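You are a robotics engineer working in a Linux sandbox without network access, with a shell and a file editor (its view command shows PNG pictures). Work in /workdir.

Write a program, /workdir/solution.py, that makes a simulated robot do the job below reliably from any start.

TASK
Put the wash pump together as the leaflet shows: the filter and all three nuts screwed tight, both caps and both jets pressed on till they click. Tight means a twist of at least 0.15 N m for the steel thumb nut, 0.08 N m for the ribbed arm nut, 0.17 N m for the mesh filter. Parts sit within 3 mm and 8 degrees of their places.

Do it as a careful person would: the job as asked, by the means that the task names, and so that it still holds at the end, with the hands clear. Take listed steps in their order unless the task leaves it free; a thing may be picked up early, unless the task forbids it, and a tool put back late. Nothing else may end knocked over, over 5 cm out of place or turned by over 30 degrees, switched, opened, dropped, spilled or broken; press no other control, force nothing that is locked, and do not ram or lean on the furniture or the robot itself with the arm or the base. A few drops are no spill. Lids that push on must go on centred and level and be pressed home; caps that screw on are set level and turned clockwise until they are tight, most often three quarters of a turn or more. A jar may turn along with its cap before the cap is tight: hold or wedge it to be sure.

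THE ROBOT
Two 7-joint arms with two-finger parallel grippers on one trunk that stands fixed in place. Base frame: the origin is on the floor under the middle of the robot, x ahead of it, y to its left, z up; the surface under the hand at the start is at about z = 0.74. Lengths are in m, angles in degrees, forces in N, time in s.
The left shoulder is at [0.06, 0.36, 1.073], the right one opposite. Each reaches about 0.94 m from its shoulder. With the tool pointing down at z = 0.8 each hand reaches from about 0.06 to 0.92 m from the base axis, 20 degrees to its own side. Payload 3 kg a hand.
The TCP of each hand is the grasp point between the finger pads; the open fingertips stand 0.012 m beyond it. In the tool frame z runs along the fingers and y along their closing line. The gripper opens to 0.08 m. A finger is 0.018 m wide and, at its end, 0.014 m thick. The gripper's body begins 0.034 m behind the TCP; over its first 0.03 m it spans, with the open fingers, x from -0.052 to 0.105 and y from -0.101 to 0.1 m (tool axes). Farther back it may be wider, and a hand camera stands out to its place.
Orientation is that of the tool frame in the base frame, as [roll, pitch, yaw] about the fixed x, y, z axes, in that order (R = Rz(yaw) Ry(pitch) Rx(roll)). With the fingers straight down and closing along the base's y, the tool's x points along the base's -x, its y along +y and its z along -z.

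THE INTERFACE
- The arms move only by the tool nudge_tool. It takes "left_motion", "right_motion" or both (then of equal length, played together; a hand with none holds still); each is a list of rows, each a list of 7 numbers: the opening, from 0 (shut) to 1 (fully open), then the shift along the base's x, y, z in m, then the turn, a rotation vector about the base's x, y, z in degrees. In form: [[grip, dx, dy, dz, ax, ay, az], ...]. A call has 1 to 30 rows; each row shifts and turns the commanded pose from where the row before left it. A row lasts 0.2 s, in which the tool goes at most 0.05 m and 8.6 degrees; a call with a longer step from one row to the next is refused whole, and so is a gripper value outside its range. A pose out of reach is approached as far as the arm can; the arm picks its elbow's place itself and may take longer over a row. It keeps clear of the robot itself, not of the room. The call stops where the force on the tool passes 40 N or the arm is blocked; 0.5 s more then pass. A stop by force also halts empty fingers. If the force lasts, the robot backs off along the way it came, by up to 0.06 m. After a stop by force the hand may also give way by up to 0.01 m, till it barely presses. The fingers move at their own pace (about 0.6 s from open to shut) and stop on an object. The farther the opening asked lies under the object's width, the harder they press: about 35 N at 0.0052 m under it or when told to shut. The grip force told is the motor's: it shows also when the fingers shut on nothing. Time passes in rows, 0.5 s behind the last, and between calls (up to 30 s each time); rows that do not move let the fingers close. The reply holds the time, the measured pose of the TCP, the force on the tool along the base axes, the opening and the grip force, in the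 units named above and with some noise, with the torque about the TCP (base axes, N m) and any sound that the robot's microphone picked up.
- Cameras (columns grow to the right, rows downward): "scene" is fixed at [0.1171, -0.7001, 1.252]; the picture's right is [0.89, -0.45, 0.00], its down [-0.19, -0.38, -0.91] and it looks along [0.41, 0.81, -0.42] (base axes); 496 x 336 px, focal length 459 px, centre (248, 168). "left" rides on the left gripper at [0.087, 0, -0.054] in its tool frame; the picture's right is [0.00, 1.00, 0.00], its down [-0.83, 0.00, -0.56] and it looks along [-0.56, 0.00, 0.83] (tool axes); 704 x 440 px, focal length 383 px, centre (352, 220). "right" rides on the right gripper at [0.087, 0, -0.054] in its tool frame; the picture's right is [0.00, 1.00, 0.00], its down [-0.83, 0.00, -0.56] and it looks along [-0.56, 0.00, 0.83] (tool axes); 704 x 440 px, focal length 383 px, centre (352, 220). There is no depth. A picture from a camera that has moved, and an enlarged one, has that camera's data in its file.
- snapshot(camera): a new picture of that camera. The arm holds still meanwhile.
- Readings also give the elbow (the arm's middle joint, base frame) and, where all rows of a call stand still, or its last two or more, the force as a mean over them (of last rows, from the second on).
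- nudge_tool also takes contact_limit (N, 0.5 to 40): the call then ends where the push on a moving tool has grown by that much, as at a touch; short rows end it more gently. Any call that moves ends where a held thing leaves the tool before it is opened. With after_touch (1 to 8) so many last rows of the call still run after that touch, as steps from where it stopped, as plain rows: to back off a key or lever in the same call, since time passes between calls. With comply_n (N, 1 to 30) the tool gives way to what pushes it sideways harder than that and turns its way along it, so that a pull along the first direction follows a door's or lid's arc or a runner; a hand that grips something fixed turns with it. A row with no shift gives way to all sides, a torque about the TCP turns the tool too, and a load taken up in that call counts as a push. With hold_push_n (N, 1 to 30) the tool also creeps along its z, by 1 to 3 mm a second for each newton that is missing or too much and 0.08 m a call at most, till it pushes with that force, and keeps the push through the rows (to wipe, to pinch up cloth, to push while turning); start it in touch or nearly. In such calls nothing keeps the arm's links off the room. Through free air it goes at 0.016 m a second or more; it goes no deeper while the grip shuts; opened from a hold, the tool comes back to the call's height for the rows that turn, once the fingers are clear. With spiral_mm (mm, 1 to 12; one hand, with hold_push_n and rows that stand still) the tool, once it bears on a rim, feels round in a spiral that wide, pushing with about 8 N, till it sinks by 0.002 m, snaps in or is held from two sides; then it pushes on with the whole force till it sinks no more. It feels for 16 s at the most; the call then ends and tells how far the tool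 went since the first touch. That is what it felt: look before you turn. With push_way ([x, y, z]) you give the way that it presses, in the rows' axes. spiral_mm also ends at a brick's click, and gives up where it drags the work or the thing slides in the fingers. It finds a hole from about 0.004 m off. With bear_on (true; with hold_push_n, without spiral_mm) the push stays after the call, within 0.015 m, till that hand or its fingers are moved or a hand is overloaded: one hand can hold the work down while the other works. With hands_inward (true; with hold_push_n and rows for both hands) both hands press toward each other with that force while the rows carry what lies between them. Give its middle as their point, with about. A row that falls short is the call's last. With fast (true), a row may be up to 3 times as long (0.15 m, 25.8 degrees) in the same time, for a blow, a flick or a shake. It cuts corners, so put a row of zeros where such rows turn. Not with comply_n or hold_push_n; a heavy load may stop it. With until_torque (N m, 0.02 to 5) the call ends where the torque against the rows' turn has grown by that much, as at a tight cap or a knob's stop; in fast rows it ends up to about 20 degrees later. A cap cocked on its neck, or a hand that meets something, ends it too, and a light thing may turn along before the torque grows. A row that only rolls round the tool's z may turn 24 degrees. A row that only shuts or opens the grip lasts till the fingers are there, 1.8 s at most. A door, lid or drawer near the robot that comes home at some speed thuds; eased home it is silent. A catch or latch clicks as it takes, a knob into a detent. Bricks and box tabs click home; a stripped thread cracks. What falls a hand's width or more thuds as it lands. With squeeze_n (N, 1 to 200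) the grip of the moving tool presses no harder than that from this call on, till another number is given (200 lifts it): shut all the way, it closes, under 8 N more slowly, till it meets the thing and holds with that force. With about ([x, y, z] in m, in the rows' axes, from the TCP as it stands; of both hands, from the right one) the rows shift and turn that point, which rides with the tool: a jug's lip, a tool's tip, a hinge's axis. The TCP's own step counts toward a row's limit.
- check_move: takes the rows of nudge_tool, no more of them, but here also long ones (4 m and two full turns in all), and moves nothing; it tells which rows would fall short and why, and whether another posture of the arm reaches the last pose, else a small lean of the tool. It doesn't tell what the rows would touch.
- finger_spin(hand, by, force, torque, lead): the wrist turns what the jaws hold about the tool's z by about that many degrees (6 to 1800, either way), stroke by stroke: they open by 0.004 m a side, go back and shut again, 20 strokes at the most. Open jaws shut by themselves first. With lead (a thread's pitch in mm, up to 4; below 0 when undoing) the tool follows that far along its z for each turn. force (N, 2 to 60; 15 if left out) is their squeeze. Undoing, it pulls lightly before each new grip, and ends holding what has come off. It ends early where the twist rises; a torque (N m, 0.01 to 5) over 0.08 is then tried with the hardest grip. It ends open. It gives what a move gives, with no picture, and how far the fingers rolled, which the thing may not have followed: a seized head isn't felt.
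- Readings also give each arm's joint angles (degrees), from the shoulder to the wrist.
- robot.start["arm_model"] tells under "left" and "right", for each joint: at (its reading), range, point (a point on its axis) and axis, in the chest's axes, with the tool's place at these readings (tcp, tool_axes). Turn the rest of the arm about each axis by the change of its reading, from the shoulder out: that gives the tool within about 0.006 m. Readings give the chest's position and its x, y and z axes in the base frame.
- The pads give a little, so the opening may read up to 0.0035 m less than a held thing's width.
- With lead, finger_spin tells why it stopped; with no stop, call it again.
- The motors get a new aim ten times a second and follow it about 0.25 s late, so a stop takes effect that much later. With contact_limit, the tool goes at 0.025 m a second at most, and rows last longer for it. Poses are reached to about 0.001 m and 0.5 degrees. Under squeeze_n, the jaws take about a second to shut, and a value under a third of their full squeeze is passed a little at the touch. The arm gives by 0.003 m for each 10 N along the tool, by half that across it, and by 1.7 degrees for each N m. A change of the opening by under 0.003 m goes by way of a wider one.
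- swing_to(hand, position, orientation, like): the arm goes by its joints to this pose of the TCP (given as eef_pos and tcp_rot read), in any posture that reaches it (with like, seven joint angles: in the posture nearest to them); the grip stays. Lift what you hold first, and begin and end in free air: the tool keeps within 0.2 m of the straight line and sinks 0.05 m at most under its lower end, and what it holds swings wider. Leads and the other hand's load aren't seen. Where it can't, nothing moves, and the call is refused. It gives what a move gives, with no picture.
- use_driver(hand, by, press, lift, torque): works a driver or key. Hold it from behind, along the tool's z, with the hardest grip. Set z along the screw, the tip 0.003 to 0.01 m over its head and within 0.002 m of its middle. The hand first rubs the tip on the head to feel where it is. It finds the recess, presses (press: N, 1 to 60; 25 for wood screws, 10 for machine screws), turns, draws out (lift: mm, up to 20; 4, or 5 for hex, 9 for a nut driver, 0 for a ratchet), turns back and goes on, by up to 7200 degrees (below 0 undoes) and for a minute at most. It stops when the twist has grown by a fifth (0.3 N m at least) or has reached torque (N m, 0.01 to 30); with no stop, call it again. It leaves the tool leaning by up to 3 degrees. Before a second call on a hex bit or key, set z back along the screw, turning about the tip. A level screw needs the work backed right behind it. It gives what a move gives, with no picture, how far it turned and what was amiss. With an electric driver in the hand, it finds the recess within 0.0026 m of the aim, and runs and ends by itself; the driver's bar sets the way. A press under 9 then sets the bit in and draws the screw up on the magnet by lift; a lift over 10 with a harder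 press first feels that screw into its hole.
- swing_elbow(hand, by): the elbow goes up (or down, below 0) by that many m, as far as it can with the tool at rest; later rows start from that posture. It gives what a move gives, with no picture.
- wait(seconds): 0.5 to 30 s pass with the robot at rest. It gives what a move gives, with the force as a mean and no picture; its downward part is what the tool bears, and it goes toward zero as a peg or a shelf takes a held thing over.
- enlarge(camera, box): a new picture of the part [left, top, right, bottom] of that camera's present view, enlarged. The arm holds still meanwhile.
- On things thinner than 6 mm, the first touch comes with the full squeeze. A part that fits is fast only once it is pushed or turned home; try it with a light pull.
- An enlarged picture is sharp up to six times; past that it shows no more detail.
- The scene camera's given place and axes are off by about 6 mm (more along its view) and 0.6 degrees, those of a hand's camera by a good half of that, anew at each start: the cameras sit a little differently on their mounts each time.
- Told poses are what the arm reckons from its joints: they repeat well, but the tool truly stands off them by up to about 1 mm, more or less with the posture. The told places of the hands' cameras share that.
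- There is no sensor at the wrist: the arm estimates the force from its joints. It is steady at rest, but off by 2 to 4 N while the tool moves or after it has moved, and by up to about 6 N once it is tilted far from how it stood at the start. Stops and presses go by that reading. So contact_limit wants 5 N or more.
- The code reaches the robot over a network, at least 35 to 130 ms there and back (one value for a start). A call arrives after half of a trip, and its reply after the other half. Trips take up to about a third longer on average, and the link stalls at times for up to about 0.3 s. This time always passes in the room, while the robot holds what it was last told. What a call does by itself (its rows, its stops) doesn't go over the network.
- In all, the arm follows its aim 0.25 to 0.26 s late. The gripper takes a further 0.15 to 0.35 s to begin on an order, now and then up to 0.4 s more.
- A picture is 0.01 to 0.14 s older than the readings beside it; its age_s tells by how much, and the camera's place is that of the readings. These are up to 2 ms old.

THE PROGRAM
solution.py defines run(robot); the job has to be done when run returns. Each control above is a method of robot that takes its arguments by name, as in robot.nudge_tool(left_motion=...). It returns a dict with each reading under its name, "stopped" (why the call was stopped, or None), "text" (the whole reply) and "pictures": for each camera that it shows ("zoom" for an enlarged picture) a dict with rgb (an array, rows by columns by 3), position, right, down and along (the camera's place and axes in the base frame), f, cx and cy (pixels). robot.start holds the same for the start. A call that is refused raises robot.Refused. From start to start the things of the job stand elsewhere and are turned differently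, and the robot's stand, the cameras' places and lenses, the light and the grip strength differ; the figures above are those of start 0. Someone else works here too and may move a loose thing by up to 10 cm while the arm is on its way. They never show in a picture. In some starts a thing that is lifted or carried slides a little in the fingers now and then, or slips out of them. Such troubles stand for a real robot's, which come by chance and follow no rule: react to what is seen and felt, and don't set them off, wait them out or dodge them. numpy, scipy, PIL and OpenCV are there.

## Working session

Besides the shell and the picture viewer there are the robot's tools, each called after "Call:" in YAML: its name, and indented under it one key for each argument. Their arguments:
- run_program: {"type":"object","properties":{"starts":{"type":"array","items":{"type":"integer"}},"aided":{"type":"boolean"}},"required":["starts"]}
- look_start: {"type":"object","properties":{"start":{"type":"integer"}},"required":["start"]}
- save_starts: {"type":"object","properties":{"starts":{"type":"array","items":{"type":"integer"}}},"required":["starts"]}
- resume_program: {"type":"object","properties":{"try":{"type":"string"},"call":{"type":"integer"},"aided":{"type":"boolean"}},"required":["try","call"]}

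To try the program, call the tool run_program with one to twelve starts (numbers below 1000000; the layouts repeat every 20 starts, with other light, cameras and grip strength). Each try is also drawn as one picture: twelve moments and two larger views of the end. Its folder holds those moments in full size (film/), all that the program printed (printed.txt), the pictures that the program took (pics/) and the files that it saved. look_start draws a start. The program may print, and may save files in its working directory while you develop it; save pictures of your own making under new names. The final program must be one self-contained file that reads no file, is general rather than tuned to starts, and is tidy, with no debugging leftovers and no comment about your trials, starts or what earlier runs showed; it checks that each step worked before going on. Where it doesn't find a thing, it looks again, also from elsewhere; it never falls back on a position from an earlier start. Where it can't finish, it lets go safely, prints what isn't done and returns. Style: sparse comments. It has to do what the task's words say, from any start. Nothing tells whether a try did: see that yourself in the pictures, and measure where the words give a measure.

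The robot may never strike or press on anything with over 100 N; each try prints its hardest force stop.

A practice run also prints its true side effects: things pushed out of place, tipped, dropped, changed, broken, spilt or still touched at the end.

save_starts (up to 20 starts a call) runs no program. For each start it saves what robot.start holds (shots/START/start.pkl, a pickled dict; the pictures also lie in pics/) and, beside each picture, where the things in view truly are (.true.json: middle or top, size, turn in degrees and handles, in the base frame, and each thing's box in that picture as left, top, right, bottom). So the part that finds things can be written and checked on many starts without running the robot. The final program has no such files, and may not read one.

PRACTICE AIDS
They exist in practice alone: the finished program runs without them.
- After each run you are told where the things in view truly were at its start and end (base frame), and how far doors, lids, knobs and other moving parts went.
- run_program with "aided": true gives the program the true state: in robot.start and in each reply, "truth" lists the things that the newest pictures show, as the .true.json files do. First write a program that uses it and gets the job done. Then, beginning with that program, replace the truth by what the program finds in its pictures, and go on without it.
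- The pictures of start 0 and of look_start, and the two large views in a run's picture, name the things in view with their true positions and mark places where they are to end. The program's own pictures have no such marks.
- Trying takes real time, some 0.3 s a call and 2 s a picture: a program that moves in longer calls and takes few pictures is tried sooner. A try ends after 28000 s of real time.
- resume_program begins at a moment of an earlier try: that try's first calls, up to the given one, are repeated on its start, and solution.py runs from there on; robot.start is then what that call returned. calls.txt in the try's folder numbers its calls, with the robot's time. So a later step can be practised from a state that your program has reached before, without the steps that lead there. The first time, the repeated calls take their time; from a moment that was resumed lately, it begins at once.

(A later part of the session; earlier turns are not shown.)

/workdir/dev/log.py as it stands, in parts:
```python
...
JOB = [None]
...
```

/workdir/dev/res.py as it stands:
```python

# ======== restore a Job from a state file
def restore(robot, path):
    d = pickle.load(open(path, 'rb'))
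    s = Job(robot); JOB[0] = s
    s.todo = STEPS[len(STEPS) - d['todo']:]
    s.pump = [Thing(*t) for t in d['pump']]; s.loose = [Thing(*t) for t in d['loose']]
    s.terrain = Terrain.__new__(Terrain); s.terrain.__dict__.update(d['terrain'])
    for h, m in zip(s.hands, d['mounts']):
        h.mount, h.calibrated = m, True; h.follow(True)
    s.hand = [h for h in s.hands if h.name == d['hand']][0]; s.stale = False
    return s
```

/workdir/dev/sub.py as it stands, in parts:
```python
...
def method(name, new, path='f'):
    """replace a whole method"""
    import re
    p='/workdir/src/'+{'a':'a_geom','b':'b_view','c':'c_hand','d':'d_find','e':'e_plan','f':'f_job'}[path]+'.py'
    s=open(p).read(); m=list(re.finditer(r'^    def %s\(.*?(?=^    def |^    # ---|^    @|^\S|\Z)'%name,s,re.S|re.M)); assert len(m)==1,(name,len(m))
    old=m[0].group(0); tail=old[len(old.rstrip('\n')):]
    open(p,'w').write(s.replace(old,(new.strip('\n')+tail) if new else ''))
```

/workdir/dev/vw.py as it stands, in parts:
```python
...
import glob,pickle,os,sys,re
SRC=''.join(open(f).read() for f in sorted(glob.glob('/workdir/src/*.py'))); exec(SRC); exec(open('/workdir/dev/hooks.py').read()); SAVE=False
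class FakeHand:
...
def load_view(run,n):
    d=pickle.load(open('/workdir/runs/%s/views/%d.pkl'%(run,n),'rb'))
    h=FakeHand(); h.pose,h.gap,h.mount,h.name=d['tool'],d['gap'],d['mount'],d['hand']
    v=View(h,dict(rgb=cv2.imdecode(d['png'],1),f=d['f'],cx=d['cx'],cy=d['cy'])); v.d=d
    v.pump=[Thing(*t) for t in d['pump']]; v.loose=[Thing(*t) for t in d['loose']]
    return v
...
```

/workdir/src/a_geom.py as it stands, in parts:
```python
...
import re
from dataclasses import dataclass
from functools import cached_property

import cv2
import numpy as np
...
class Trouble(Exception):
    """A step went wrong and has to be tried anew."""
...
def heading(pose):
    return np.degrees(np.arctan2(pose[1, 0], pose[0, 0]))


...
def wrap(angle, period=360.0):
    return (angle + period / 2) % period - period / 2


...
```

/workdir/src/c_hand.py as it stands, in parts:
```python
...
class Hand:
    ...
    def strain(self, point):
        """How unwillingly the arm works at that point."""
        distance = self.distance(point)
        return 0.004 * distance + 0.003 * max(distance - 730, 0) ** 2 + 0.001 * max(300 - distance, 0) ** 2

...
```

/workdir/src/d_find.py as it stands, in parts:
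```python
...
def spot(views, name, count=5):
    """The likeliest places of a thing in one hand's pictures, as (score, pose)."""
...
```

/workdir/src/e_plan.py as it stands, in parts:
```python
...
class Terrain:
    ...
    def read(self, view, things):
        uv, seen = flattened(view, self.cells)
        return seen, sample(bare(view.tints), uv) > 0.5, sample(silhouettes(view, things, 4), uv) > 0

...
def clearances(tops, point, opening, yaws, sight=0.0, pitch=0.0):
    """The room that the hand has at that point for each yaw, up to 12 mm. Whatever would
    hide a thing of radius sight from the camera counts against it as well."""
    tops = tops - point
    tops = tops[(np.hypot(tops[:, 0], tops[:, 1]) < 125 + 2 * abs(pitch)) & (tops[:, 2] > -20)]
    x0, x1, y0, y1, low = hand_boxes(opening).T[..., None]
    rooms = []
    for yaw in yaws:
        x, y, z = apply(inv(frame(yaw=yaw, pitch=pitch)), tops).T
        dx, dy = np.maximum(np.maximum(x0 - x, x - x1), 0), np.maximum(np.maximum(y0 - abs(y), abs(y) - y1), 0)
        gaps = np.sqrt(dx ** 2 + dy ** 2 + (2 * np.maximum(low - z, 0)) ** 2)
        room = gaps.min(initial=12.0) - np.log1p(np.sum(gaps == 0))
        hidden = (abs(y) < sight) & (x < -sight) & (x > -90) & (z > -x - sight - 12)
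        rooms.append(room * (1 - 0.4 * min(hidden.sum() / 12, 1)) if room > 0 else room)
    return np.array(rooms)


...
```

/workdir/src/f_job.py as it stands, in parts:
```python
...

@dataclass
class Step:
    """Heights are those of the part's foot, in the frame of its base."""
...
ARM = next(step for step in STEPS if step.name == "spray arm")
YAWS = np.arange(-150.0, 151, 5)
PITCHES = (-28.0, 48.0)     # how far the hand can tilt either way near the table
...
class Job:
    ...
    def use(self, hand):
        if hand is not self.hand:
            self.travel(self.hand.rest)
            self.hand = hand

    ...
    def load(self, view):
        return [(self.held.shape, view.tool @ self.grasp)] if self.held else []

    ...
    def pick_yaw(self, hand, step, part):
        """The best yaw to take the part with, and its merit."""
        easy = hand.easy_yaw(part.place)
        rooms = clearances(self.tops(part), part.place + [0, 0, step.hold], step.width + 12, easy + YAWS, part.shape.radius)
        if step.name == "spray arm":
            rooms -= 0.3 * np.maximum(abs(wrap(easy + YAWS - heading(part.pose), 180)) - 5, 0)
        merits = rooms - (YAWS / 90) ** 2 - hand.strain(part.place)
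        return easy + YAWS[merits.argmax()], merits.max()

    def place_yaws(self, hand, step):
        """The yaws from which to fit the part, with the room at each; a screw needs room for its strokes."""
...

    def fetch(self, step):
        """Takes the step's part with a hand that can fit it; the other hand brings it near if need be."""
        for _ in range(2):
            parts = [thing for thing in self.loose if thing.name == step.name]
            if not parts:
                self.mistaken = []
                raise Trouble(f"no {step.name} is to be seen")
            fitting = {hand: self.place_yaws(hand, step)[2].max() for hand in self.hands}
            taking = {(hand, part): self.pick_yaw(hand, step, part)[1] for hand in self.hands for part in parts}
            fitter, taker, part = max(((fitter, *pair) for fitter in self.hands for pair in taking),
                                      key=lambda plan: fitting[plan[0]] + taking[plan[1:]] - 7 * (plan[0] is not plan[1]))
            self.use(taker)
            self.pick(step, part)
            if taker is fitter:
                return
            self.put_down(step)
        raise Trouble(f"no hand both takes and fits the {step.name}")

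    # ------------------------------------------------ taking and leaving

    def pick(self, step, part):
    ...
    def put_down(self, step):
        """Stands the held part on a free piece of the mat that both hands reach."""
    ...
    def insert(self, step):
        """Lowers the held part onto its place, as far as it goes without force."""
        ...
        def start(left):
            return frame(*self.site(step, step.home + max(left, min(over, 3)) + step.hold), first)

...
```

Call:
run_program:
  starts: [136,137,138,139,140,141,142,144]
  aided: true

```text
start 136: the program ran to its end; ended at 832 s after 560 calls; force stops 0; side effects: none; picture: runs/035_start136/film.png
truly, at the start (base frame, m): pump housing middle [0.532, 0.0, 0.764], turned -91.0 degrees; shaft seal middle [0.316, 0.29, 0.744], turned 35.0 degrees; pump impeller middle [0.496, 0.276, 0.75], turned -155.0 degrees; pump cover middle [0.533, 0.167, 0.778], turned 81.0 degrees; thrust ring middle [0.394, 0.244, 0.745], turned 178.0 degrees; spare spray arm middle [0.492, -0.221, 0.749], turned 82.0 degrees; drain valve middle [0.603, -0.135, 0.757], turned -77.0 degrees; coarse strainer middle [0.612, -0.213, 0.759], turned -11.0 degrees; impeller cap middle [0.356, -0.153, 0.745], turned -140.0 degrees; steel thumb nut middle [0.375, 0.096, 0.749], turned 5.0 degrees; steel thumb nut middle [0.425, -0.105, 0.749], turned 161.0 degrees; ribbed arm nut middle [0.28, 0.049, 0.748], turned 173.0 degrees; spray jet middle [0.351, 0.013, 0.746], turned -66.0 degrees; spray jet middle [0.408, -0.053, 0.746], turned -15.0 degrees; valve cap middle [0.399, 0.014, 0.752], turned 19.0 degrees; mesh filter middle [0.294, -0.192, 0.763], turned 25.0 degrees
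truly, at the end (base frame, m): pump housing middle [0.529, 0.0, 0.764], turned -92.0 degrees; pump cover middle [0.52, 0.035, 0.808], turned 89.0 degrees; thrust ring middle [0.52, 0.035, 0.815], turned 151.0 degrees; spare spray arm middle [0.52, 0.035, 0.828], turned 89.0 degrees; coarse strainer middle [0.494, -0.054, 0.795], turned 8.0 degrees; steel thumb nut middle [0.568, 0.033, 0.783], turned 90.0 degrees; steel thumb nut middle [0.472, 0.037, 0.783], turned -89.0 degrees; ribbed arm nut middle [0.52, 0.035, 0.844], turned 109.0 degrees; spray jet middle [0.522, 0.117, 0.837], turned -59.0 degrees; spray jet middle [0.518, -0.047, 0.837], turned 33.0 degrees; valve cap middle [0.559, -0.063, 0.782], turned 15.0 degrees; mesh filter middle [0.493, -0.054, 0.773], turned -97.0 degrees; ribbed spout cap middle [0.44, 0.53, 0.751], turned -90.0 degrees; knurled bonnet nut middle [0.425, 0.425, 0.747], turned -90.0 degrees; wooden spout rest middle [0.36, 0.604, 0.76], turned 0.0 degrees; soap pump middle [0.62, -0.495, 0.808], turned -90.0 degrees
ok   seal l over 0.0 call 64 t92 real 131
ok   impeller l over 0.1 call 93 t120 real 171
ok   impeller cap r over -0.1 call 123 t152 real 214
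ok   cover l over 0.0 call 146 t177 real 253
  tight True TRUE(522 0 740 yaw -91 tilt 0)
ok   thumb nut l over -0.4 call 219 t327 real 542
  tight True TRUE(519 -0 740 yaw -90 tilt 0)
ok   thumb nut r over 0.3 call 296 t492 real 891
ok   valve r over -0.1 call 319 t514 real 930
ok   valve cap r over -0.2 call 346 t539 real 984
  tight True TRUE(520 0 740 yaw -91 tilt 0)
ok   filter r over 0.3 call 382 t583 real 1075
ok   strainer r over -0.1 call 403 t603 real 1109
ok   thrust ring l over -0.2 call 426 t630 real 1153
ok   spray arm r over 0.4 call 450 t659 real 1200
  tight True TRUE(519 0 740 yaw -92 tilt 0)
ok   arm nut l over -0.2 call 501 t769 real 1435
ok   jet l over -0.1 call 532 t799 real 1498
ok   jet r over -0.1 call 558 t827 real 1550
The pump is put together.

start 137: the program ran to its end; ended at 1404 s after 857 calls; force stops 0; side effects: none; picture: runs/035_start137/film.png
truly, at the start (base frame, m): pump housing middle [0.487, 0.029, 0.764], turned -88.0 degrees; shaft seal middle [0.507, 0.296, 0.744], turned -175.0 degrees; pump impeller middle [0.355, 0.19, 0.75], turned 165.0 degrees; pump cover middle [0.601, 0.245, 0.778], turned -64.0 degrees; thrust ring middle [0.602, 0.113, 0.745], turned 151.0 degrees; spare spray arm middle [0.371, 0.011, 0.749], turned -91.0 degrees; drain valve middle [0.686, 0.14, 0.757], turned 179.0 degrees; coarse strainer middle [0.623, -0.105, 0.759], turned 96.0 degrees; impeller cap middle [0.285, 0.103, 0.745], turned 103.0 degrees; steel thumb nut middle [0.263, -0.209, 0.749], turned -32.0 degrees; steel thumb nut middle [0.584, -0.204, 0.749], turned 106.0 degrees; ribbed arm nut middle [0.747, -0.126, 0.748], turned 28.0 degrees; spray jet middle [0.322, -0.142, 0.746], turned -54.0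 degrees; spray jet middle [0.48, -0.223, 0.746], turned -57.0 degrees; valve cap middle [0.613, -0.001, 0.752], turned 57.0 degrees; mesh filter middle [0.502, -0.136, 0.763], turned 113.0 degrees
truly, at the end (base frame, m): pump housing middle [0.484, 0.029, 0.764], turned -88.0 degrees; pump cover middle [0.474, 0.064, 0.808], turned -88.0 degrees; thrust ring middle [0.474, 0.064, 0.815], turned 151.0 degrees; spare spray arm middle [0.474, 0.064, 0.828], turned -88.0 degrees; coarse strainer middle [0.453, -0.027, 0.795], turned 111.0 degrees; steel thumb nut middle [0.521, 0.066, 0.783], turned 89.0 degrees; steel thumb nut middle [0.425, 0.062, 0.783], turned 1.0 degrees; ribbed arm nut middle [0.474, 0.064, 0.844], turned -7.0 degrees; spray jet middle [0.471, 0.146, 0.837], turned -35.0 degrees; spray jet middle [0.477, -0.018, 0.837], turned -56.0 degrees; valve cap middle [0.519, -0.031, 0.782], turned 35.0 degrees; mesh filter middle [0.453, -0.027, 0.773], turned 6.0 degrees; swing spout middle [0.36, 0.654, 0.783], turned 0.0 degrees; knurled bonnet nut middle [0.425, 0.475, 0.747], turned -90.0 degrees; red cartridge middle [0.42, 0.41, 0.763], turned -90.0 degrees; ribbed spout cap middle [0.44, 0.58, 0.751], turned -90.0 degrees
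ok   seal l over -0.0 call 64 t93 real 123
ok   impeller l over 0.2 call 86 t115 real 155
ok   impeller cap l over 0.2 call 112 t138 real 192
ok   cover l over -0.2 call 134 t159 real 225
  tight True TRUE(477 28 740 yaw -87 tilt 0)
ok   thumb nut l over -0.5 call 213 t317 real 529
  tight False TRUE(476 28 740 yaw -87 tilt 0)
  tight True TRUE(476 28 740 yaw -87 tilt 0)
ok   thumb nut r over -0.1 call 332 t546 real 992
ok   valve l over 0.2 call 355 t576 real 1032
ok   valve cap r over -0.2 call 384 t608 real 1088
  tight True TRUE(476 30 740 yaw -88 tilt 0)
ok   filter r over 0.4 call 422 t663 real 1205
ok   strainer r over 0.1 call 443 t682 real 1237
ok   thrust ring l over -0.1 call 466 t709 real 1279
spray arm: the hand met something
spray arm: the hand met something
spray arm: the hand met something
spray arm: the hand met something
spray arm: the hand met something
spray arm: the hand met something
spray arm: the hand met something
spray arm: the hand met something
ok   spray arm l over 0.2 call 698 t1146 real 1812
  tight False TRUE(475 30 740 yaw -88 tilt 0)
  tight True TRUE(474 29 740 yaw -88 tilt 0)
ok   arm nut r over -0.1 call 805 t1345 real 2187
ok   jet l over -0.1 call 831 t1376 real 2240
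ok   jet l over -0.5 call 856 t1401 real 2290
The pump is put together.

start 138: the program ran to its end; ended at 1160 s after 734 calls; force stops 2, the hardest at 40 N; side effects: none; picture: runs/035_start138/film.png
truly, at the start (base frame, m): pump housing middle [0.577, -0.016, 0.764], turned -87.0 degrees; shaft seal middle [0.369, -0.093, 0.744], turned 61.0 degrees; pump impeller middle [0.386, 0.154, 0.75], turned -66.0 degrees; pump cover middle [0.617, 0.24, 0.778], turned 123.0 degrees; thrust ring middle [0.382, 0.041, 0.745], turned -36.0 degrees; spare spray arm middle [0.447, -0.005, 0.749], turned -84.0 degrees; drain valve middle [0.71, -0.163, 0.757], turned 169.0 degrees; coarse strainer middle [0.656, -0.164, 0.759], turned -103.0 degrees; impeller cap middle [0.61, 0.119, 0.745], turned -41.0 degrees; steel thumb nut middle [0.306, -0.021, 0.749], turned 96.0 degrees; steel thumb nut middle [0.44, -0.241, 0.749], turned -14.0 degrees; ribbed arm nut middle [0.491, -0.186, 0.748], turned -137.0 degrees; spray jet middle [0.36, -0.047, 0.746], turned 130.0 degrees; spray jet middle [0.344, -0.24, 0.746], turned -27.0 degrees; valve cap middle [0.677, -0.257, 0.752], turned 43.0 degrees; mesh filter middle [0.702, -0.082, 0.763], turned 94.0 degrees
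truly, at the end (base frame, m): pump housing middle [0.577, -0.016, 0.764], turned -88.0 degrees; pump cover middle [0.566, 0.019, 0.808], turned 92.0 degrees; thrust ring middle [0.566, 0.019, 0.815], turned -36.0 degrees; spare spray arm middle [0.566, 0.019, 0.828], turned -89.0 degrees; coarse strainer middle [0.545, -0.072, 0.795], turned -91.0 degrees; steel thumb nut middle [0.614, 0.021, 0.783], turned -161.0 degrees; steel thumb nut middle [0.518, 0.018, 0.783], turned -83.0 degrees; ribbed arm nut middle [0.566, 0.019, 0.844], turned 151.0 degrees; spray jet middle [0.564, 0.101, 0.837], turned 141.0 degrees; spray jet middle [0.567, -0.062, 0.837], turned -8.0 degrees; valve cap middle [0.611, -0.077, 0.782], turned 165.0 degrees; mesh filter middle [0.545, -0.072, 0.773], turned 25.0 degrees; knurled bonnet nut middle [0.475, 0.425, 0.747], turned -90.0 degrees; blue button middle [0.405, 0.36, 0.747], turned -90.0 degrees; red cartridge middle [0.47, 0.36, 0.763], turned -90.0 degrees; acrylic knob middle [0.555, 0.39, 0.751], turned -90.0 degrees
ok   seal r over -0.2 call 62 t86 real 116
ok   impeller l over 0.2 call 91 t116 real 157
ok   impeller cap l over 0.1 call 117 t139 real 193
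ok   cover l over -0.2 call 139 t160 real 222
  tight True TRUE(568 -17 740 yaw -87 tilt 0)
ok   thumb nut l over -0.4 call 216 t318 real 540
  tight True TRUE(567 -16 740 yaw -87 tilt 0)
ok   thumb nut l over 0.2 call 289 t465 real 849
ok   valve r over -0.2 call 318 t497 real 905
ok   valve cap r over -0.1 call 347 t529 real 973
  tight True TRUE(567 -16 740 yaw -88 tilt 0)
ok   filter r over 0.3 call 383 t575 real 1065
ok   strainer r over 0.0 call 404 t596 real 1103
ok   thrust ring l over -0.5 call 427 t624 real 1148
spray arm: the hand met something
spray arm: the hand met something
spray arm: the hand met something
spray arm: the hand met something
spray arm: the hand met something
spray arm: the hand met something
ok   spray arm l over -0.1 call 612 t952 real 1566
  tight True TRUE(567 -16 740 yaw -88 tilt 0)
ok   arm nut r over 0.1 call 681 t1101 real 1865
ok   jet l over -0.6 call 707 t1129 real 1916
ok   jet l over -0.9 call 733 t1156 real 1970
The pump is put together.

start 139: the program ran to its end; ended at 855 s after 556 calls; force stops 0; side effects: none; picture: runs/035_start139/film.png
truly, at the start (base frame, m): pump housing middle [0.499, -0.006, 0.764], turned -83.0 degrees; shaft seal middle [0.333, 0.276, 0.744], turned -36.0 degrees; pump impeller middle [0.29, 0.032, 0.75], turned 90.0 degrees; pump cover middle [0.361, 0.187, 0.778], turned -63.0 degrees; thrust ring middle [0.492, 0.179, 0.745], turned -180.0 degrees; spare spray arm middle [0.375, 0.0, 0.749], turned -90.0 degrees; drain valve middle [0.631, 0.146, 0.757], turned -96.0 degrees; coarse strainer middle [0.666, -0.204, 0.759], turned -84.0 degrees; steel thumb nut middle [0.663, -0.131, 0.749], turned 1.0 degrees; steel thumb nut middle [0.419, -0.237,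 0.749], turned -5.0 degrees; ribbed arm nut middle [0.338, -0.155, 0.748], turned 31.0 degrees; spray jet middle [0.357, -0.213, 0.746], turned -43.0 degrees; spray jet middle [0.388, -0.166, 0.746], turned 144.0 degrees; valve cap middle [0.644, -0.01, 0.752], turned -130.0 degrees; mesh filter middle [0.298, -0.083, 0.763], turned 8.0 degrees; chrome bell middle [0.59, 0.405, 0.757], turned -90.0 degrees
truly, at the end (base frame, m): pump housing middle [0.498, -0.006, 0.764], turned -84.0 degrees; pump cover middle [0.484, 0.027, 0.808], turned -84.0 degrees; thrust ring middle [0.484, 0.027, 0.815], turned 166.0 degrees; spare spray arm middle [0.484, 0.027, 0.828], turned -85.0 degrees; coarse strainer middle [0.47, -0.065, 0.795], turned -62.0 degrees; steel thumb nut middle [0.436, 0.022, 0.783], turned 131.0 degrees; steel thumb nut middle [0.531, 0.033, 0.783], turned 116.0 degrees; ribbed arm nut middle [0.484, 0.027, 0.844], turned -79.0 degrees; spray jet middle [0.492, -0.054, 0.837], turned -14.0 degrees; spray jet middle [0.476, 0.109, 0.837], turned 168.0 degrees; valve cap middle [0.536, -0.065, 0.782], turned -165.0 degrees; mesh filter middle [0.47, -0.065, 0.773], turned -127.0 degrees; swing spout middle [0.36, 0.604, 0.783], turned 0.0 degrees; ribbed spout cap middle [0.44, 0.53, 0.751], turned -90.0 degrees; knurled bonnet nut middle [0.425, 0.425, 0.747], turned -90.0 degrees; wooden spout rest middle [0.36, 0.604, 0.76], turned 0.0 degrees
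ok   seal l over -0.2 call 66 t97 real 131
ok   impeller l over 0.2 call 88 t118 real 161
ok   impeller cap l over 0.2 call 113 t140 real 193
ok   cover l over -0.3 call 135 t162 real 227
  tight True TRUE(489 -7 740 yaw -83 tilt 0)
ok   thumb nut l over -0.4 call 215 t326 real 546
  tight True TRUE(489 -7 740 yaw -83 tilt 0)
ok   thumb nut r over 0.5 call 295 t498 real 890
ok   valve l over -0.2 call 318 t526 real 932
ok   valve cap r over -0.1 call 348 t560 real 995
  tight True TRUE(488 -7 740 yaw -84 tilt 0)
ok   filter r over 0.5 call 384 t605 real 1081
ok   strainer r over 0.4 call 405 t626 real 1115
ok   thrust ring l over -0.2 call 428 t653 real 1158
ok   spray arm l over 0.2 call 451 t676 real 1198
  tight True TRUE(488 -7 740 yaw -84 tilt 0)
ok   arm nut r over -0.3 call 501 t787 real 1423
ok   jet l over 0.0 call 527 t818 real 1475
ok   jet r over -0.6 call 554 t848 real 1535
The pump is put together.

start 140: the program ran to its end; ended at 947 s after 609 calls; force stops 0; side effects: none; picture: runs/035_start140/film.png
truly, at the start (base frame, m): pump housing middle [0.512, 0.053, 0.764], turned -87.0 degrees; shaft seal middle [0.574, 0.256, 0.744], turned 44.0 degrees; pump impeller middle [0.638, 0.229, 0.75], turned -102.0 degrees; pump cover middle [0.446, 0.29, 0.778], turned -16.0 degrees; thrust ring middle [0.64, 0.317, 0.745], turned 58.0 degrees; spare spray arm middle [0.34, 0.072, 0.749], turned -59.0 degrees; drain valve middle [0.549, 0.181, 0.757], turned 37.0 degrees; coarse strainer middle [0.4, -0.098, 0.759], turned 111.0 degrees; impeller cap middle [0.528, 0.229, 0.745], turned -134.0 degrees; steel thumb nut middle [0.671, -0.217, 0.749], turned -160.0 degrees; steel thumb nut middle [0.624, -0.064, 0.749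], turned -11.0 degrees; ribbed arm nut middle [0.402, -0.18, 0.748], turned 88.0 degrees; spray jet middle [0.341, -0.16, 0.746], turned 159.0 degrees; spray jet middle [0.3, -0.062, 0.746], turned -144.0 degrees; valve cap middle [0.631, 0.095, 0.752], turned -177.0 degrees; mesh filter middle [0.491, -0.111, 0.763], turned -57.0 degrees
truly, at the end (base frame, m): pump housing middle [0.51, 0.054, 0.764], turned -87.0 degrees; pump cover middle [0.499, 0.089, 0.808], turned -87.0 degrees; thrust ring middle [0.499, 0.089, 0.815], turned 20.0 degrees; spare spray arm middle [0.499, 0.089, 0.828], turned -86.0 degrees; coarse strainer middle [0.48, -0.002, 0.795], turned 114.0 degrees; steel thumb nut middle [0.451, 0.086, 0.783], turned 116.0 degrees; steel thumb nut middle [0.547, 0.091, 0.783], turned -81.0 degrees; ribbed arm nut middle [0.499, 0.089, 0.844], turned 29.0 degrees; spray jet middle [0.504, 0.008, 0.837], turned 154.0 degrees; spray jet middle [0.493, 0.171, 0.837], turned -128.0 degrees; valve cap middle [0.545, -0.006, 0.782], turned 110.0 degrees; mesh filter middle [0.479, -0.002, 0.773], turned -177.0 degrees; swing spout middle [0.36, 0.654, 0.783], turned 0.0 degrees; knurled bonnet nut middle [0.425, 0.475, 0.747], turned -90.0 degrees; rubber seat middle [0.35, 0.475, 0.745], turned -90.0 degrees; red cartridge middle [0.42, 0.41, 0.763], turned -90.0 degrees
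ok   seal l over -0.1 call 64 t93 real 125
ok   impeller l over 0.2 call 94 t130 real 180
ok   impeller cap l over 0.3 call 126 t159 real 229
ok   cover l over -1.2 call 148 t182 real 261
  tight True TRUE(502 52 740 yaw -87 tilt 0)
ok   thumb nut r over -0.4 call 232 t352 real 581
  tight True TRUE(502 53 740 yaw -87 tilt 0)
ok   thumb nut r over -0.3 call 317 t530 real 946
ok   valve l over 0.2 call 346 t564 real 996
ok   valve cap l over -0.4 call 376 t598 real 1067
  tight True TRUE(502 53 740 yaw -87 tilt 0)
ok   filter r over -0.1 call 415 t653 real 1158
ok   strainer r over -0.1 call 436 t673 real 1188
ok   thrust ring l over -0.4 call 459 t700 real 1235
ok   spray arm l over 0.4 call 482 t724 real 1272
  tight True TRUE(500 53 740 yaw -87 tilt 0)
ok   arm nut l over -0.3 call 555 t884 real 1591
ok   jet l over -0.4 call 581 t911 real 1649
ok   jet r over -0.4 call 607 t941 real 1708
The pump is put together.

start 141: the program ran to its end; ended at 1016 s after 656 calls; force stops 0; side effects: none; picture: runs/035_start141/film.png
truly, at the start (base frame, m): pump housing middle [0.566, -0.104, 0.764], turned -78.0 degrees; shaft seal middle [0.418, 0.201, 0.744], turned -108.0 degrees; pump impeller middle [0.475, 0.063, 0.75], turned -22.0 degrees; pump cover middle [0.553, 0.181, 0.778], turned 138.0 degrees; thrust ring middle [0.331, -0.284, 0.745], turned 134.0 degrees; spare spray arm middle [0.29, 0.182, 0.749], turned -99.0 degrees; drain valve middle [0.614, -0.239, 0.757], turned 147.0 degrees; coarse strainer middle [0.48, -0.321, 0.759], turned 125.0 degrees; impeller cap middle [0.354, -0.034, 0.745], turned -98.0 degrees; steel thumb nut middle [0.409, -0.258, 0.749], turned -118.0 degrees; steel thumb nut middle [0.418,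 -0.05, 0.749], turned 36.0 degrees; ribbed arm nut middle [0.383, 0.035, 0.748], turned 106.0 degrees; spray jet middle [0.276, -0.183, 0.746], turned 153.0 degrees; spray jet middle [0.576, -0.286, 0.746], turned 123.0 degrees; valve cap middle [0.366, -0.186, 0.752], turned 50.0 degrees; mesh filter middle [0.614, 0.05, 0.763], turned 90.0 degrees
truly, at the end (base frame, m): pump housing middle [0.563, -0.103, 0.764], turned -78.0 degrees; pump cover middle [0.546, -0.071, 0.808], turned 102.0 degrees; thrust ring middle [0.546, -0.071, 0.815], turned 161.0 degrees; spare spray arm middle [0.546, -0.071, 0.828], turned -77.0 degrees; coarse strainer middle [0.541, -0.164, 0.795], turned 142.0 degrees; steel thumb nut middle [0.593, -0.061, 0.783], turned -158.0 degrees; steel thumb nut middle [0.499, -0.081, 0.783], turned 149.0 degrees; ribbed arm nut middle [0.546, -0.071, 0.844], turned -9.0 degrees; spray jet middle [0.527, 0.009, 0.837], turned -163.0 degrees; spray jet middle [0.565, -0.15, 0.837], turned 174.0 degrees; valve cap middle [0.608, -0.157, 0.782], turned 40.0 degrees; mesh filter middle [0.542, -0.164, 0.773], turned -10.0 degrees; swing spout middle [0.36, 0.504, 0.783], turned 0.0 degrees; wooden spout rest middle [0.36, 0.504, 0.76], turned 0.0 degrees; ribbed spout cap middle [0.44, 0.43, 0.751], turned -90.0 degrees; nylon ring middle [0.44, 0.505, 0.744], turned -90.0 degrees
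ok   seal l over 0.0 call 62 t91 real 130
ok   impeller l over 0.1 call 90 t118 real 170
ok   impeller cap r over -0.1 call 118 t147 real 210
ok   cover l over -0.2 call 141 t172 real 247
  tight True TRUE(556 -106 740 yaw -78 tilt 0)
ok   thumb nut r over -0.3 call 216 t328 real 535
  tight True TRUE(555 -106 740 yaw -77 tilt 0)
ok   thumb nut r over -0.1 call 320 t524 real 961
valve: the arm does not reach
valve: the valve is not where it seemed to be
ok   valve r over -0.1 call 386 t634 real 1118
ok   valve cap r over -0.4 call 414 t662 real 1174
  tight True TRUE(555 -106 740 yaw -79 tilt 0)
ok   filter r over 0.5 call 453 t712 real 1264
ok   strainer r over 0.1 call 474 t732 real 1300
ok   thrust ring r over -0.2 call 495 t754 real 1338
ok   spray arm l over 0.1 call 518 t782 real 1380
  tight True TRUE(553 -105 740 yaw -78 tilt 0)
ok   arm nut r over -0.4 call 568 t889 real 1588
jet: the jet is not where it was
ok   jet l over -0.1 call 627 t983 real 1716
ok   jet r over -0.6 call 654 t1011 real 1782
The pump is put together.

start 142: the program ran to its end; ended at 843 s after 571 calls; force stops 0; side effects: none; picture: runs/035_start142/film.png
truly, at the start (base frame, m): pump housing middle [0.636, 0.07, 0.764], turned -90.0 degrees; shaft seal middle [0.507, 0.058, 0.744], turned -136.0 degrees; pump impeller middle [0.605, 0.385, 0.75], turned -115.0 degrees; pump cover middle [0.606, 0.263, 0.778], turned 88.0 degrees; thrust ring middle [0.366, 0.325, 0.745], turned 73.0 degrees; spare spray arm middle [0.385, 0.181, 0.749], turned -78.0 degrees; drain valve middle [0.761, 0.001, 0.757], turned 148.0 degrees; coarse strainer middle [0.368, 0.028, 0.759], turned -49.0 degrees; impeller cap middle [0.511, 0.23, 0.745], turned 108.0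 degrees; steel thumb nut middle [0.39, -0.074, 0.749], turned -52.0 degrees; steel thumb nut middle [0.672, -0.144, 0.749], turned -166.0 degrees; ribbed arm nut middle [0.572, -0.15, 0.748], turned 36.0 degrees; spray jet middle [0.515, -0.023, 0.746], turned 107.0 degrees; spray jet middle [0.759, 0.17, 0.746], turned 67.0 degrees; valve cap middle [0.577, -0.062, 0.752], turned -175.0 degrees; mesh filter middle [0.707, -0.077, 0.763], turned 60.0 degrees
truly, at the end (base frame, m): pump housing middle [0.635, 0.07, 0.764], turned -91.0 degrees; pump cover middle [0.626, 0.106, 0.808], turned 90.0 degrees; thrust ring middle [0.626, 0.106, 0.815], turned 35.0 degrees; spare spray arm middle [0.626, 0.106, 0.828], turned -90.0 degrees; coarse strainer middle [0.6, 0.016, 0.795], turned -19.0 degrees; steel thumb nut middle [0.673, 0.105, 0.783], turned 54.0 degrees; steel thumb nut middle [0.577, 0.106, 0.783], turned 110.0 degrees; ribbed arm nut middle [0.626, 0.106, 0.844], turned -16.0 degrees; spray jet middle [0.626, 0.188, 0.837], turned 40.0 degrees; spray jet middle [0.625, 0.024, 0.837], turned 1.0 degrees; valve cap middle [0.667, 0.008, 0.782], turned 160.0 degrees; mesh filter middle [0.601, 0.016, 0.773], turned -50.0 degrees; blue button middle [0.455, 0.46, 0.747], turned -90.0 degrees; red cartridge middle [0.52, 0.46, 0.763], turned -90.0 degrees; knurled bonnet nut middle [0.525, 0.525, 0.747], turned -90.0 degrees; acrylic knob middle [0.605, 0.49, 0.751], turned -90.0 degrees
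ok   seal l over 0.0 call 62 t88 real 115
ok   impeller l over 0.6 call 93 t119 real 155
ok   impeller cap l over 0.3 call 119 t143 real 191
ok   cover l over -1.0 call 141 t164 real 225
  tight True TRUE(626 70 740 yaw -89 tilt 0)
ok   thumb nut l over -0.6 call 221 t323 real 538
  tight True TRUE(626 70 740 yaw -90 tilt 0)
ok   thumb nut r over -0.2 call 306 t515 real 942
ok   valve r over 0.1 call 329 t539 real 977
ok   valve cap r over -0.6 call 363 t569 real 1040
  tight True TRUE(625 70 740 yaw -91 tilt 0)
ok   filter r over -0.1 call 399 t612 real 1125
ok   strainer l over 0.1 call 428 t644 real 1175
ok   thrust ring l over 0.0 call 449 t666 real 1212
ok   spray arm l over 0.8 call 472 t689 real 1251
  tight True TRUE(625 70 740 yaw -91 tilt 0)
ok   arm nut l over -0.2 call 518 t789 real 1451
ok   jet l over -0.4 call 544 t814 real 1503
ok   jet l over -0.8 call 570 t839 real 1549
The pump is put together.

start 144: the program ran to its end; ended at 881 s after 578 calls; force stops 0; side effects: none; picture: runs/035_start144/film.png
truly, at the start (base frame, m): pump housing middle [0.479, 0.007, 0.764], turned -171.0 degrees; shaft seal middle [0.546, 0.128, 0.744], turned 13.0 degrees; pump impeller middle [0.588, 0.305, 0.75], turned 159.0 degrees; pump cover middle [0.369, 0.24, 0.778], turned 115.0 degrees; thrust ring middle [0.376, 0.145, 0.745], turned -160.0 degrees; spare spray arm middle [0.289, 0.012, 0.749], turned -111.0 degrees; drain valve middle [0.584, 0.159, 0.757], turned 164.0 degrees; coarse strainer middle [0.617, -0.184, 0.759], turned -88.0 degrees; impeller cap middle [0.479, 0.249, 0.745], turned 53.0 degrees; steel thumb nut middle [0.444, -0.228, 0.749], turned -34.0 degrees; steel thumb nut middle [0.511, -0.126,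 0.749], turned -15.0 degrees; ribbed arm nut middle [0.273, -0.252, 0.748], turned 173.0 degrees; spray jet middle [0.388, -0.138, 0.746], turned 107.0 degrees; spray jet middle [0.517, -0.188, 0.746], turned -109.0 degrees; valve cap middle [0.641, -0.022, 0.752], turned 27.0 degrees; mesh filter middle [0.317, -0.183, 0.763], turned -117.0 degrees
truly, at the end (base frame, m): pump housing middle [0.478, 0.006, 0.764], turned -172.0 degrees; pump cover middle [0.512, 0.021, 0.808], turned 8.0 degrees; thrust ring middle [0.512, 0.021, 0.815], turned 166.0 degrees; spare spray arm middle [0.512, 0.021, 0.828], turned -172.0 degrees; coarse strainer middle [0.42, 0.032, 0.795], turned -43.0 degrees; steel thumb nut middle [0.518, -0.026, 0.783], turned 1.0 degrees; steel thumb nut middle [0.505, 0.069, 0.783], turned 19.0 degrees; ribbed arm nut middle [0.512, 0.021, 0.844], turned 115.0 degrees; spray jet middle [0.593, 0.033, 0.837], turned 110.0 degrees; spray jet middle [0.431, 0.009, 0.837], turned -81.0 degrees; valve cap middle [0.421, -0.034, 0.782], turned 53.0 degrees; mesh filter middle [0.419, 0.032, 0.773], turned 40.0 degrees; soap pump middle [0.62, -0.495, 0.808], turned -90.0 degrees; red cartridge middle [0.42, 0.36, 0.763], turned -90.0 degrees; acrylic knob middle [0.505, 0.39, 0.751], turned -90.0 degrees; pump collar middle [0.545, -0.55, 0.748], turned -90.0 degrees
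ok   seal l over 0.0 call 64 t93 real 132
ok   impeller l over 0.3 call 86 t114 real 164
ok   impeller cap l over 0.0 call 112 t136 real 200
ok   cover l over 0.1 call 134 t159 real 234
thumb nut: the thumb nut is not where it was
  tight True TRUE(478 17 740 yaw -171 tilt 0)
ok   thumb nut l over -0.3 call 243 t384 real 630
  tight True TRUE(477 17 740 yaw -171 tilt 0)
ok   thumb nut r over -0.1 call 317 t538 real 948
ok   valve l over -0.4 call 340 t564 real 988
ok   valve cap r over -1.1 call 370 t596 real 1047
  tight True TRUE(478 16 740 yaw -172 tilt 0)
ok   filter r over 0.5 call 410 t647 real 1144
ok   strainer r over 0.0 call 431 t667 real 1178
ok   thrust ring l over -0.0 call 455 t697 real 1227
ok   spray arm l over 0.8 call 478 t721 real 1270
  tight True TRUE(477 16 740 yaw -172 tilt 0)
ok   arm nut l over 0.1 call 524 t824 real 1487
ok   jet r over -0.0 call 550 t851 real 1539
ok   jet r over 0.1 call 576 t876 real 1593
The pump is put together.
```

```bash
cd /workdir; for s in 137 138; do echo == $s; grep -n -B6 -m1 '! .*met something' runs/035_start$s/log.txt | cut -c1-200; grep -n -B1 '! pick.*met something' runs/035_start$s/log.txt | grep nudge | cut -c1-150; grep -n '40 N' runs/035_start$s/log.txt | cut -c1-170;  grep -n 'grasp (.*' runs/035_start$s/log.txt | sed -n 23,24p; done; echo; grep -n -B9 -m1 'does not reach' runs/035_start141/log.txt | cut -c1-220
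```

```text
== 137
739- 468 t712     l nudge 4  (372.10 8.70 880.00 | 0.20 -0.09 -88.3) gap 46.2/0 [3.4, -0.5, 0.3] [0.18, 0.35, 0.03]  
740- 469 t713     l nudge 1 {'contact_limit': 15} (372.50 9.00 858.10 | 0.20 0.01 -88.2) gap 46.2/0 [0.9, -0.4, 0.8] [0.11, -0.07, 0.18]  
741- 470 t713     fit#256 v126 spray arm (371.17 10.97 740.04 | 0.02 -0.00 88.8) 0.90  TRUE(371 11 740 yaw -91 tilt 0)
742- 471 t714     l nudge 3  (371.00 11.10 789.70 | 0.20 -0.09 -88.3) gap 46.2/0 [2.3, 0.5, 2.6] [0.07, 0.14, 0.11]  
743- 472 t714     fit#257 v127 spray arm (371.41 10.83 740.32 | 0.03 -0.00 88.7) 0.83  TRUE(371 11 740 yaw -91 tilt 0)
744- 473 t717     l nudge 1 {'contact_limit': 10} (371.30 10.90 763.50 | 0.11 -0.30 -88.2) gap 46.2/0 [3.1, 2.8, 1.8] [-0.14, 0.22, 0.06] stopped in row 1 (left hand): the force on the tool changed by
745: 473 t717   ! pick Trouble('the hand met something')
744- 473 t717     l nudge 1 {'contact_limit': 10} (371.30 10.90 763.50 | 0.11 -0.30 -88.2) gap 46.2/0 [3.1, 2.8, 1.8] [-0.14, 0.22, 0.06] stopped in r
777- 499 t770     l nudge 1 {'contact_limit': 10} (371.30 10.70 763.20 | -0.09 -0.30 -88.2) gap 46.0/0 [-1.0, -0.7, 1.4] [0.1, -0.2, 0.18] stopped in 
810- 525 t821     l nudge 1 {'contact_limit': 10} (370.80 10.90 756.50 | 0.02 -0.20 -83.6) gap 45.8/0 [-1.2, -0.4, 0.1] [-0.01, -0.11, 0.2] stopped in
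843- 551 t873     l nudge 1 {'contact_limit': 10} (371.60 10.20 763.60 | 0.01 -0.30 -88.1) gap 46.0/0 [1.2, 1.3, 1.0] [-0.38, 0.13, 0.24] stopped in r
876- 577 t925     l nudge 1 {'contact_limit': 10} (370.80 10.80 763.30 | -0.39 -0.21 -88.2) gap 46.0/0 [1.3, 0.4, 3.0] [-0.13, 0.29, 0.02] stopped in 
909- 603 t976     l nudge 1 {'contact_limit': 10} (371.30 10.50 757.80 | -0.11 0.09 -83.3) gap 46.0/0 [1.8, -0.2, -0.8] [0.08, 0.04, 0.11] stopped in 
942- 629 t1026     l nudge 1 {'contact_limit': 10} (371.00 9.40 764.30 | -0.19 -0.21 -88.3) gap 46.0/0 [-0.6, -1.2, 1.5] [0.11, -0.2, 0.3] stopped in 
975- 655 t1077     l nudge 1 {'contact_limit': 10} (371.80 11.00 763.20 | -0.29 -0.31 -88.2) gap 46.0/0 [-0.4, 0.6, 0.9] [0.1, -0.11, 0.24] stopped in
1013: 685 t1133   grasp (0.25 -0.16 -14.98 | -0.10 -0.10 172.0) seen (0.27 -0.16 -14.63 | -0.18 0.12 172.0)
1025: 691 t1138   grasp (0.25 -0.16 -14.98 | -0.10 -0.10 172.0) seen (0.27 -0.16 -14.63 | -0.18 0.12 172.0)
== 138
704- 429 t628     l nudge 8  (447.80 -4.80 880.30 | -0.23 0.39 -33.0) gap 46.2/0 [2.4, -0.1, -1.7] [-0.02, 0.18, 0.0]  
705- 430 t629     l nudge 1 {'contact_limit': 15} (447.20 -5.40 857.70 | 0.11 0.17 -33.2) gap 46.2/0 [1.4, -0.6, 1.3] [0.05, 0.08, 0.27]  
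706- 431 t629     fit#260 v128 spray arm (446.68 -5.54 739.74 | -0.01 -0.01 96.2) 0.87  TRUE(447 -5 740 yaw -84 tilt 0)
707- 432 t631     l nudge 3  (446.60 -5.00 789.90 | -0.14 -0.03 -33.6) gap 46.2/0 [1.5, -0.7, -2.0] [0.1, 0.24, -0.01]  
708- 433 t631     fit#261 v129 spray arm (447.06 -5.71 739.75 | -0.01 -0.01 96.3) 0.81  TRUE(447 -5 740 yaw -84 tilt 0)
709- 434 t633     l nudge 1 {'contact_limit': 10} (447.70 -5.20 762.50 | -0.14 -0.03 -33.6) gap 46.1/0 [0.9, -0.4, 0.5] [0.17, 0.11, -0.03] stopped in row 1 (left hand): the force on the tool changed 
710: 434 t633   ! pick Trouble('the hand met something')
709- 434 t633     l nudge 1 {'contact_limit': 10} (447.70 -5.20 762.50 | -0.14 -0.03 -33.6) gap 46.1/0 [0.9, -0.4, 0.5] [0.17, 0.11, -0.03] stopped in
743- 461 t683     l nudge 1 {'contact_limit': 10} (448.00 -5.70 762.60 | -0.11 0.19 -33.6) gap 46.2/0 [0.7, -1.0, -0.4] [0.05, -0.01, 0.04] stopped in
777- 488 t732     l nudge 1 {'contact_limit': 10} (447.50 -5.90 762.50 | -0.03 -0.22 -33.6) gap 46.0/0 [-0.7, -1.0, 3.7] [0.17, -0.1, 0.11] stopped in
811- 515 t782     l nudge 1 {'contact_limit': 10} (448.10 -6.50 762.30 | -0.06 -0.08 -33.5) gap 46.1/0 [2.0, 0.0, 0.4] [0.1, 0.19, 0.2] stopped in row
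845- 542 t833     l nudge 1 {'contact_limit': 10} (448.40 -7.00 762.40 | -0.05 -0.08 -33.3) gap 46.0/0 [1.0, -0.2, -0.3] [0.11, 0.06, 0.04] stopped in
879- 569 t886     l nudge 1 {'contact_limit': 10} (448.40 -7.40 762.40 | -0.06 -0.08 -33.5) gap 46.3/0 [-1.1, -0.2, 0.3] [0.13, -0.07, 0.01] stopped i
743: 461 t683     l nudge 1 {'contact_limit': 10} (448.00 -5.70 762.60 | -0.11 0.19 -33.6) gap 46.2/0 [0.7, -1.0, -0.4] [0.05, -0.01, 0.04] stopped in row 1 (left hand): 
811: 515 t782     l nudge 1 {'contact_limit': 10} (448.10 -6.50 762.30 | -0.06 -0.08 -33.5) gap 46.1/0 [2.0, 0.0, 0.4] [0.1, 0.19, 0.2] stopped in row 1 (left hand): the 
677: 414 t610   grasp (0.37 0.11 -14.58 | -0.10 -0.10 89.9) seen (0.37 0.11 -14.53 | -0.09 -0.11 89.9)
689: 420 t615   grasp (0.37 0.11 -14.58 | -0.10 -0.10 89.9) seen (0.37 0.11 -14.53 | -0.09 -0.11 89.9)

511- 320 t524     fit#183 v78 thumb nut (499.81 -83.06 783.29 | -0.00 -0.13 77.1) 0.12  TRUE(500 -83 774 yaw 150 tilt 0)
512- 320 t524   over -0.09
513- 320 t524 ok   thumb nut r over -0.1 call 320 t524 real 961
514- 320 t524 pick valve valve
515- 321 t527     r nudge 11  (360.20 292.30 864.60 | 0.16 0.12 128.0) gap 22.0/0 [0.5, -0.3, -1.3] [0.15, -0.01, 0.05]  ['right hand out of reach, approached as far as the arm can: row 10 (row 10: the arm would meet the
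516- 322 t528     r nudge 3  (360.50 291.70 914.50 | 0.22 0.04 128.1) gap 22.0/0 [0.5, -2.0, -0.3] [0.41, -0.05, 0.02]  
517- 323 t530     r swing 0 {'position': [0.34875, 0.3200639886474648, 0.917], 'orientation': [180.0, 0.0, -58.00873938388717]} (349.20 319.70 916.90 | 0.08 0.05 121.8) gap 22.0/0 [0.9, -1.5, -1.3] [-0.04, -0.09, -0.11] 
518- 324 t530     r nudge 3  (348.90 319.90 908.70 | 0.03 0.14 121.9) gap 22.0/0 [1.5, -2.5, 0.5] [0.33, 0.06, 0.13]  ['right hand out of reach, approached as far as the arm can: row 1 (row 1: the arm would meet the othe
519- 325 t531     r nudge 2  (348.90 319.80 908.70 | 0.03 0.14 121.9) gap 22.0/0 [0.5, -2.0, -0.2] [0.23, -0.05, 0.07]  ['right hand out of reach, approached as far as the arm can: row 1 (row 1: the arm would meet the ot
520: 325 t531   ! pick Trouble('the arm does not reach')
```

```bash
cd /workdir && export OPENBLAS_NUM_THREADS=1 && python3 - <<'E'
import sys; sys.path.insert(0,'/workdir/dev'); from sub import *
sub('a','from dataclasses import dataclass','from dataclasses import dataclass, replace')
sub('f','@dataclass\nclass Step','@dataclass(frozen=True)\nclass Step')
sub('f','YAWS = np.arange','ARM_BY_RIM = replace(ARM, hold=22.8)     # over the blades: at any yaw, but too weak to fit it with\nYAWS = np.arange')
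sub('f','''        if step.name == "spray arm":
            rooms -= 0.3 * np.maximum(abs(wrap(easy + YAWS - heading(part.pose), 180)) - 5, 0)
''','''        if step is ARM:
            skew = abs(wrap(easy + YAWS - heading(part.pose), 180))
            rooms -= 0.15 * np.maximum(skew - 5, 0) + 50 * (skew > 18)
''')
method('fetch','''
    def fetch(self, step):
        """Takes the step's part with a hand that can fit it; it is first brought to a better place if need be."""
        grasps = [ARM, ARM_BY_RIM] if step is ARM else [step]
        for _ in range(3):
            parts = [thing for thing in self.loose if thing.name == step.name]
            if not parts:
                self.mistaken = []
                raise Trouble(f"no {step.name} is to be seen")
            fitting = {hand: self.place_yaws(hand, step)[2].max() for hand in self.hands}
            taking = {plan: self.pick_yaw(*plan)[1] - 11 * (plan[1] is not step) for plan in product(self.hands, grasps, parts)}
            fitter, (taker, grasp, part) = max(product(fitting, taking), key=lambda pair: (
                fitting[pair[0]] + taking[pair[1]] - 7 * (pair[0] is not pair[1][0])))
            self.use(taker)
            self.pick(grasp, part)
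            if taker is fitter and grasp is step:
                return
            self.put_down(grasp)
        raise Trouble(f"no hand both takes and fits the {step.name}")
''')
sub('a','from functools import cached_property\n','from functools import cached_property\nfrom itertools import product\n')
sub('e','room = gaps.min(initial=12.0) - np.log1p(np.sum(gaps == 0))','room = gaps.min(initial=12.0) - 2 * np.log1p(np.sum(gaps == 0))')
sub('c','''        return 0.004 * distance + 0.003 * max(distance - 730, 0) ** 2 + 0.001 * max(300 - distance, 0) ** 2''',
'''        awkward = 0.003 * max(distance - 730, 0) ** 2 + 0.001 * max(300 - distance, 0) ** 2
        return 0.004 * distance + awkward + 0.12 * max(-self.side * point[1] - 240, 0)''')
E
cat > dev/pl1.py <<'E'
exec(open('/workdir/dev/vw.py').read()); JOB=[None]; exec(open('/workdir/dev/res.py').read())
class R: start=pickle.load(open('/workdir/shots/0/start.pkl','rb'))
for run in sorted(glob.glob('/workdir/runs/0[23][569]_start*')):
    for f in glob.glob(run+'/state_*.pkl'):
        if pickle.load(open(f,'rb'))['todo']!=4: continue
        s=restore(R,f); part=[t for t in s.loose if t.name=='spray arm']
        if not part: continue
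        part=part[0]
        print(run[-12:],' '.join('%s%d:%.1f(%d)'%(h.name[0],g.hold,s.pick_yaw(h,g,part)[1],wrap(s.pick_yaw(h,g,part)[0]-heading(part.pose),180)) for h in s.hands for g in (ARM,ARM_BY_RIM)))
E
python3 dev/pl1.py; grep -n 'resting' runs/035_start141/log.txt; cat > /tmp/v3.py <<'E'
exec(open('/workdir/dev/vw.py').read())
run='035_start141'; V=[load_view(run,k) for k in range(1,19)]; last=V[-1]
for g in (V[0:3],V[3:6]):
    h=[v for v in V[6:] if v.d['hand']==g[0].d['hand']][0]
    print([('%.2f'%s,*np.round(p[:2,3])) for s,p in spot(g,'valve',3)])
E
python3 /tmp/v3.py
```

```text
/026_start45 r14:9.8(-2) r22:10.3(-62) l14:9.3(-1) l22:9.8(-66)
/026_start46 r14:10.3(-3) r22:10.4(-28) l14:7.0(0) l22:7.0(-10)
/026_start48 r14:10.4(0) r22:10.4(-20) l14:9.2(-2) l22:9.2(-7)
029_start107 r14:-1.4(13) r22:10.1(-36) l14:2.1(16) l22:9.8(-38)
029_start109 r14:9.6(-2) r22:9.6(-12) l14:10.6(0) l22:10.7(-20)
029_start110 r14:10.3(0) r22:10.3(0) l14:10.0(-1) l22:10.0(-11)
029_start111 r14:9.6(-3) r22:10.1(-68) l14:9.2(-1) l22:9.7(-66)
029_start112 r14:8.2(2) r22:9.0(-77) l14:10.0(4) l22:10.8(-75)
029_start113 r14:9.0(-2) r22:9.9(-87) l14:9.8(3) l22:10.5(78)
029_start114 r14:9.6(3) r22:9.7(23) l14:10.8(2) l22:10.8(7)
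029_start115 r14:-11.4(-17) r22:9.6(-62) l14:-11.9(-16) l22:9.3(63)
035_start136 r14:10.1(-1) r22:10.2(-21) l14:9.1(-2) l22:9.1(-2)
035_start137 r14:-10.6(6) r22:9.5(-63) l14:-10.3(8) l22:9.3(78)
035_start138 r14:-7.3(-13) r22:9.4(-73) l14:-7.1(-14) l22:9.6(45)
035_start139 r14:-5.3(-12) r22:9.5(-67) l14:-5.0(-11) l22:9.6(58)
035_start140 r14:9.9(1) r22:9.9(1) l14:10.2(4) l22:10.4(-45)
035_start141 r14:9.5(2) r22:9.6(32) l14:10.7(2) l22:10.7(17)
035_start142 r14:9.5(4) r22:9.5(4) l14:10.5(1) l22:10.5(6)
035_start144 r14:10.1(0) r22:10.2(55) l14:10.3(0) l22:10.3(5)
548: 344 t568   resting v87 share 0.26
579: 364 t611   resting v96 share 0.67
933: 594 t934   resting v174 share 0.62
942: 602 t957   resting v177 share 0.72
[('0.31', np.float64(616.0), np.float64(-237.0)), ('0.07', np.float64(376.0), np.float64(35.0)), ('0.06', np.float64(384.0), np.float64(21.0))]
[('0.42', np.float64(344.0), np.float64(322.0)), ('0.08', np.float64(218.0), np.float64(85.0)), ('0.06', np.float64(281.0), np.float64(183.0))]
```

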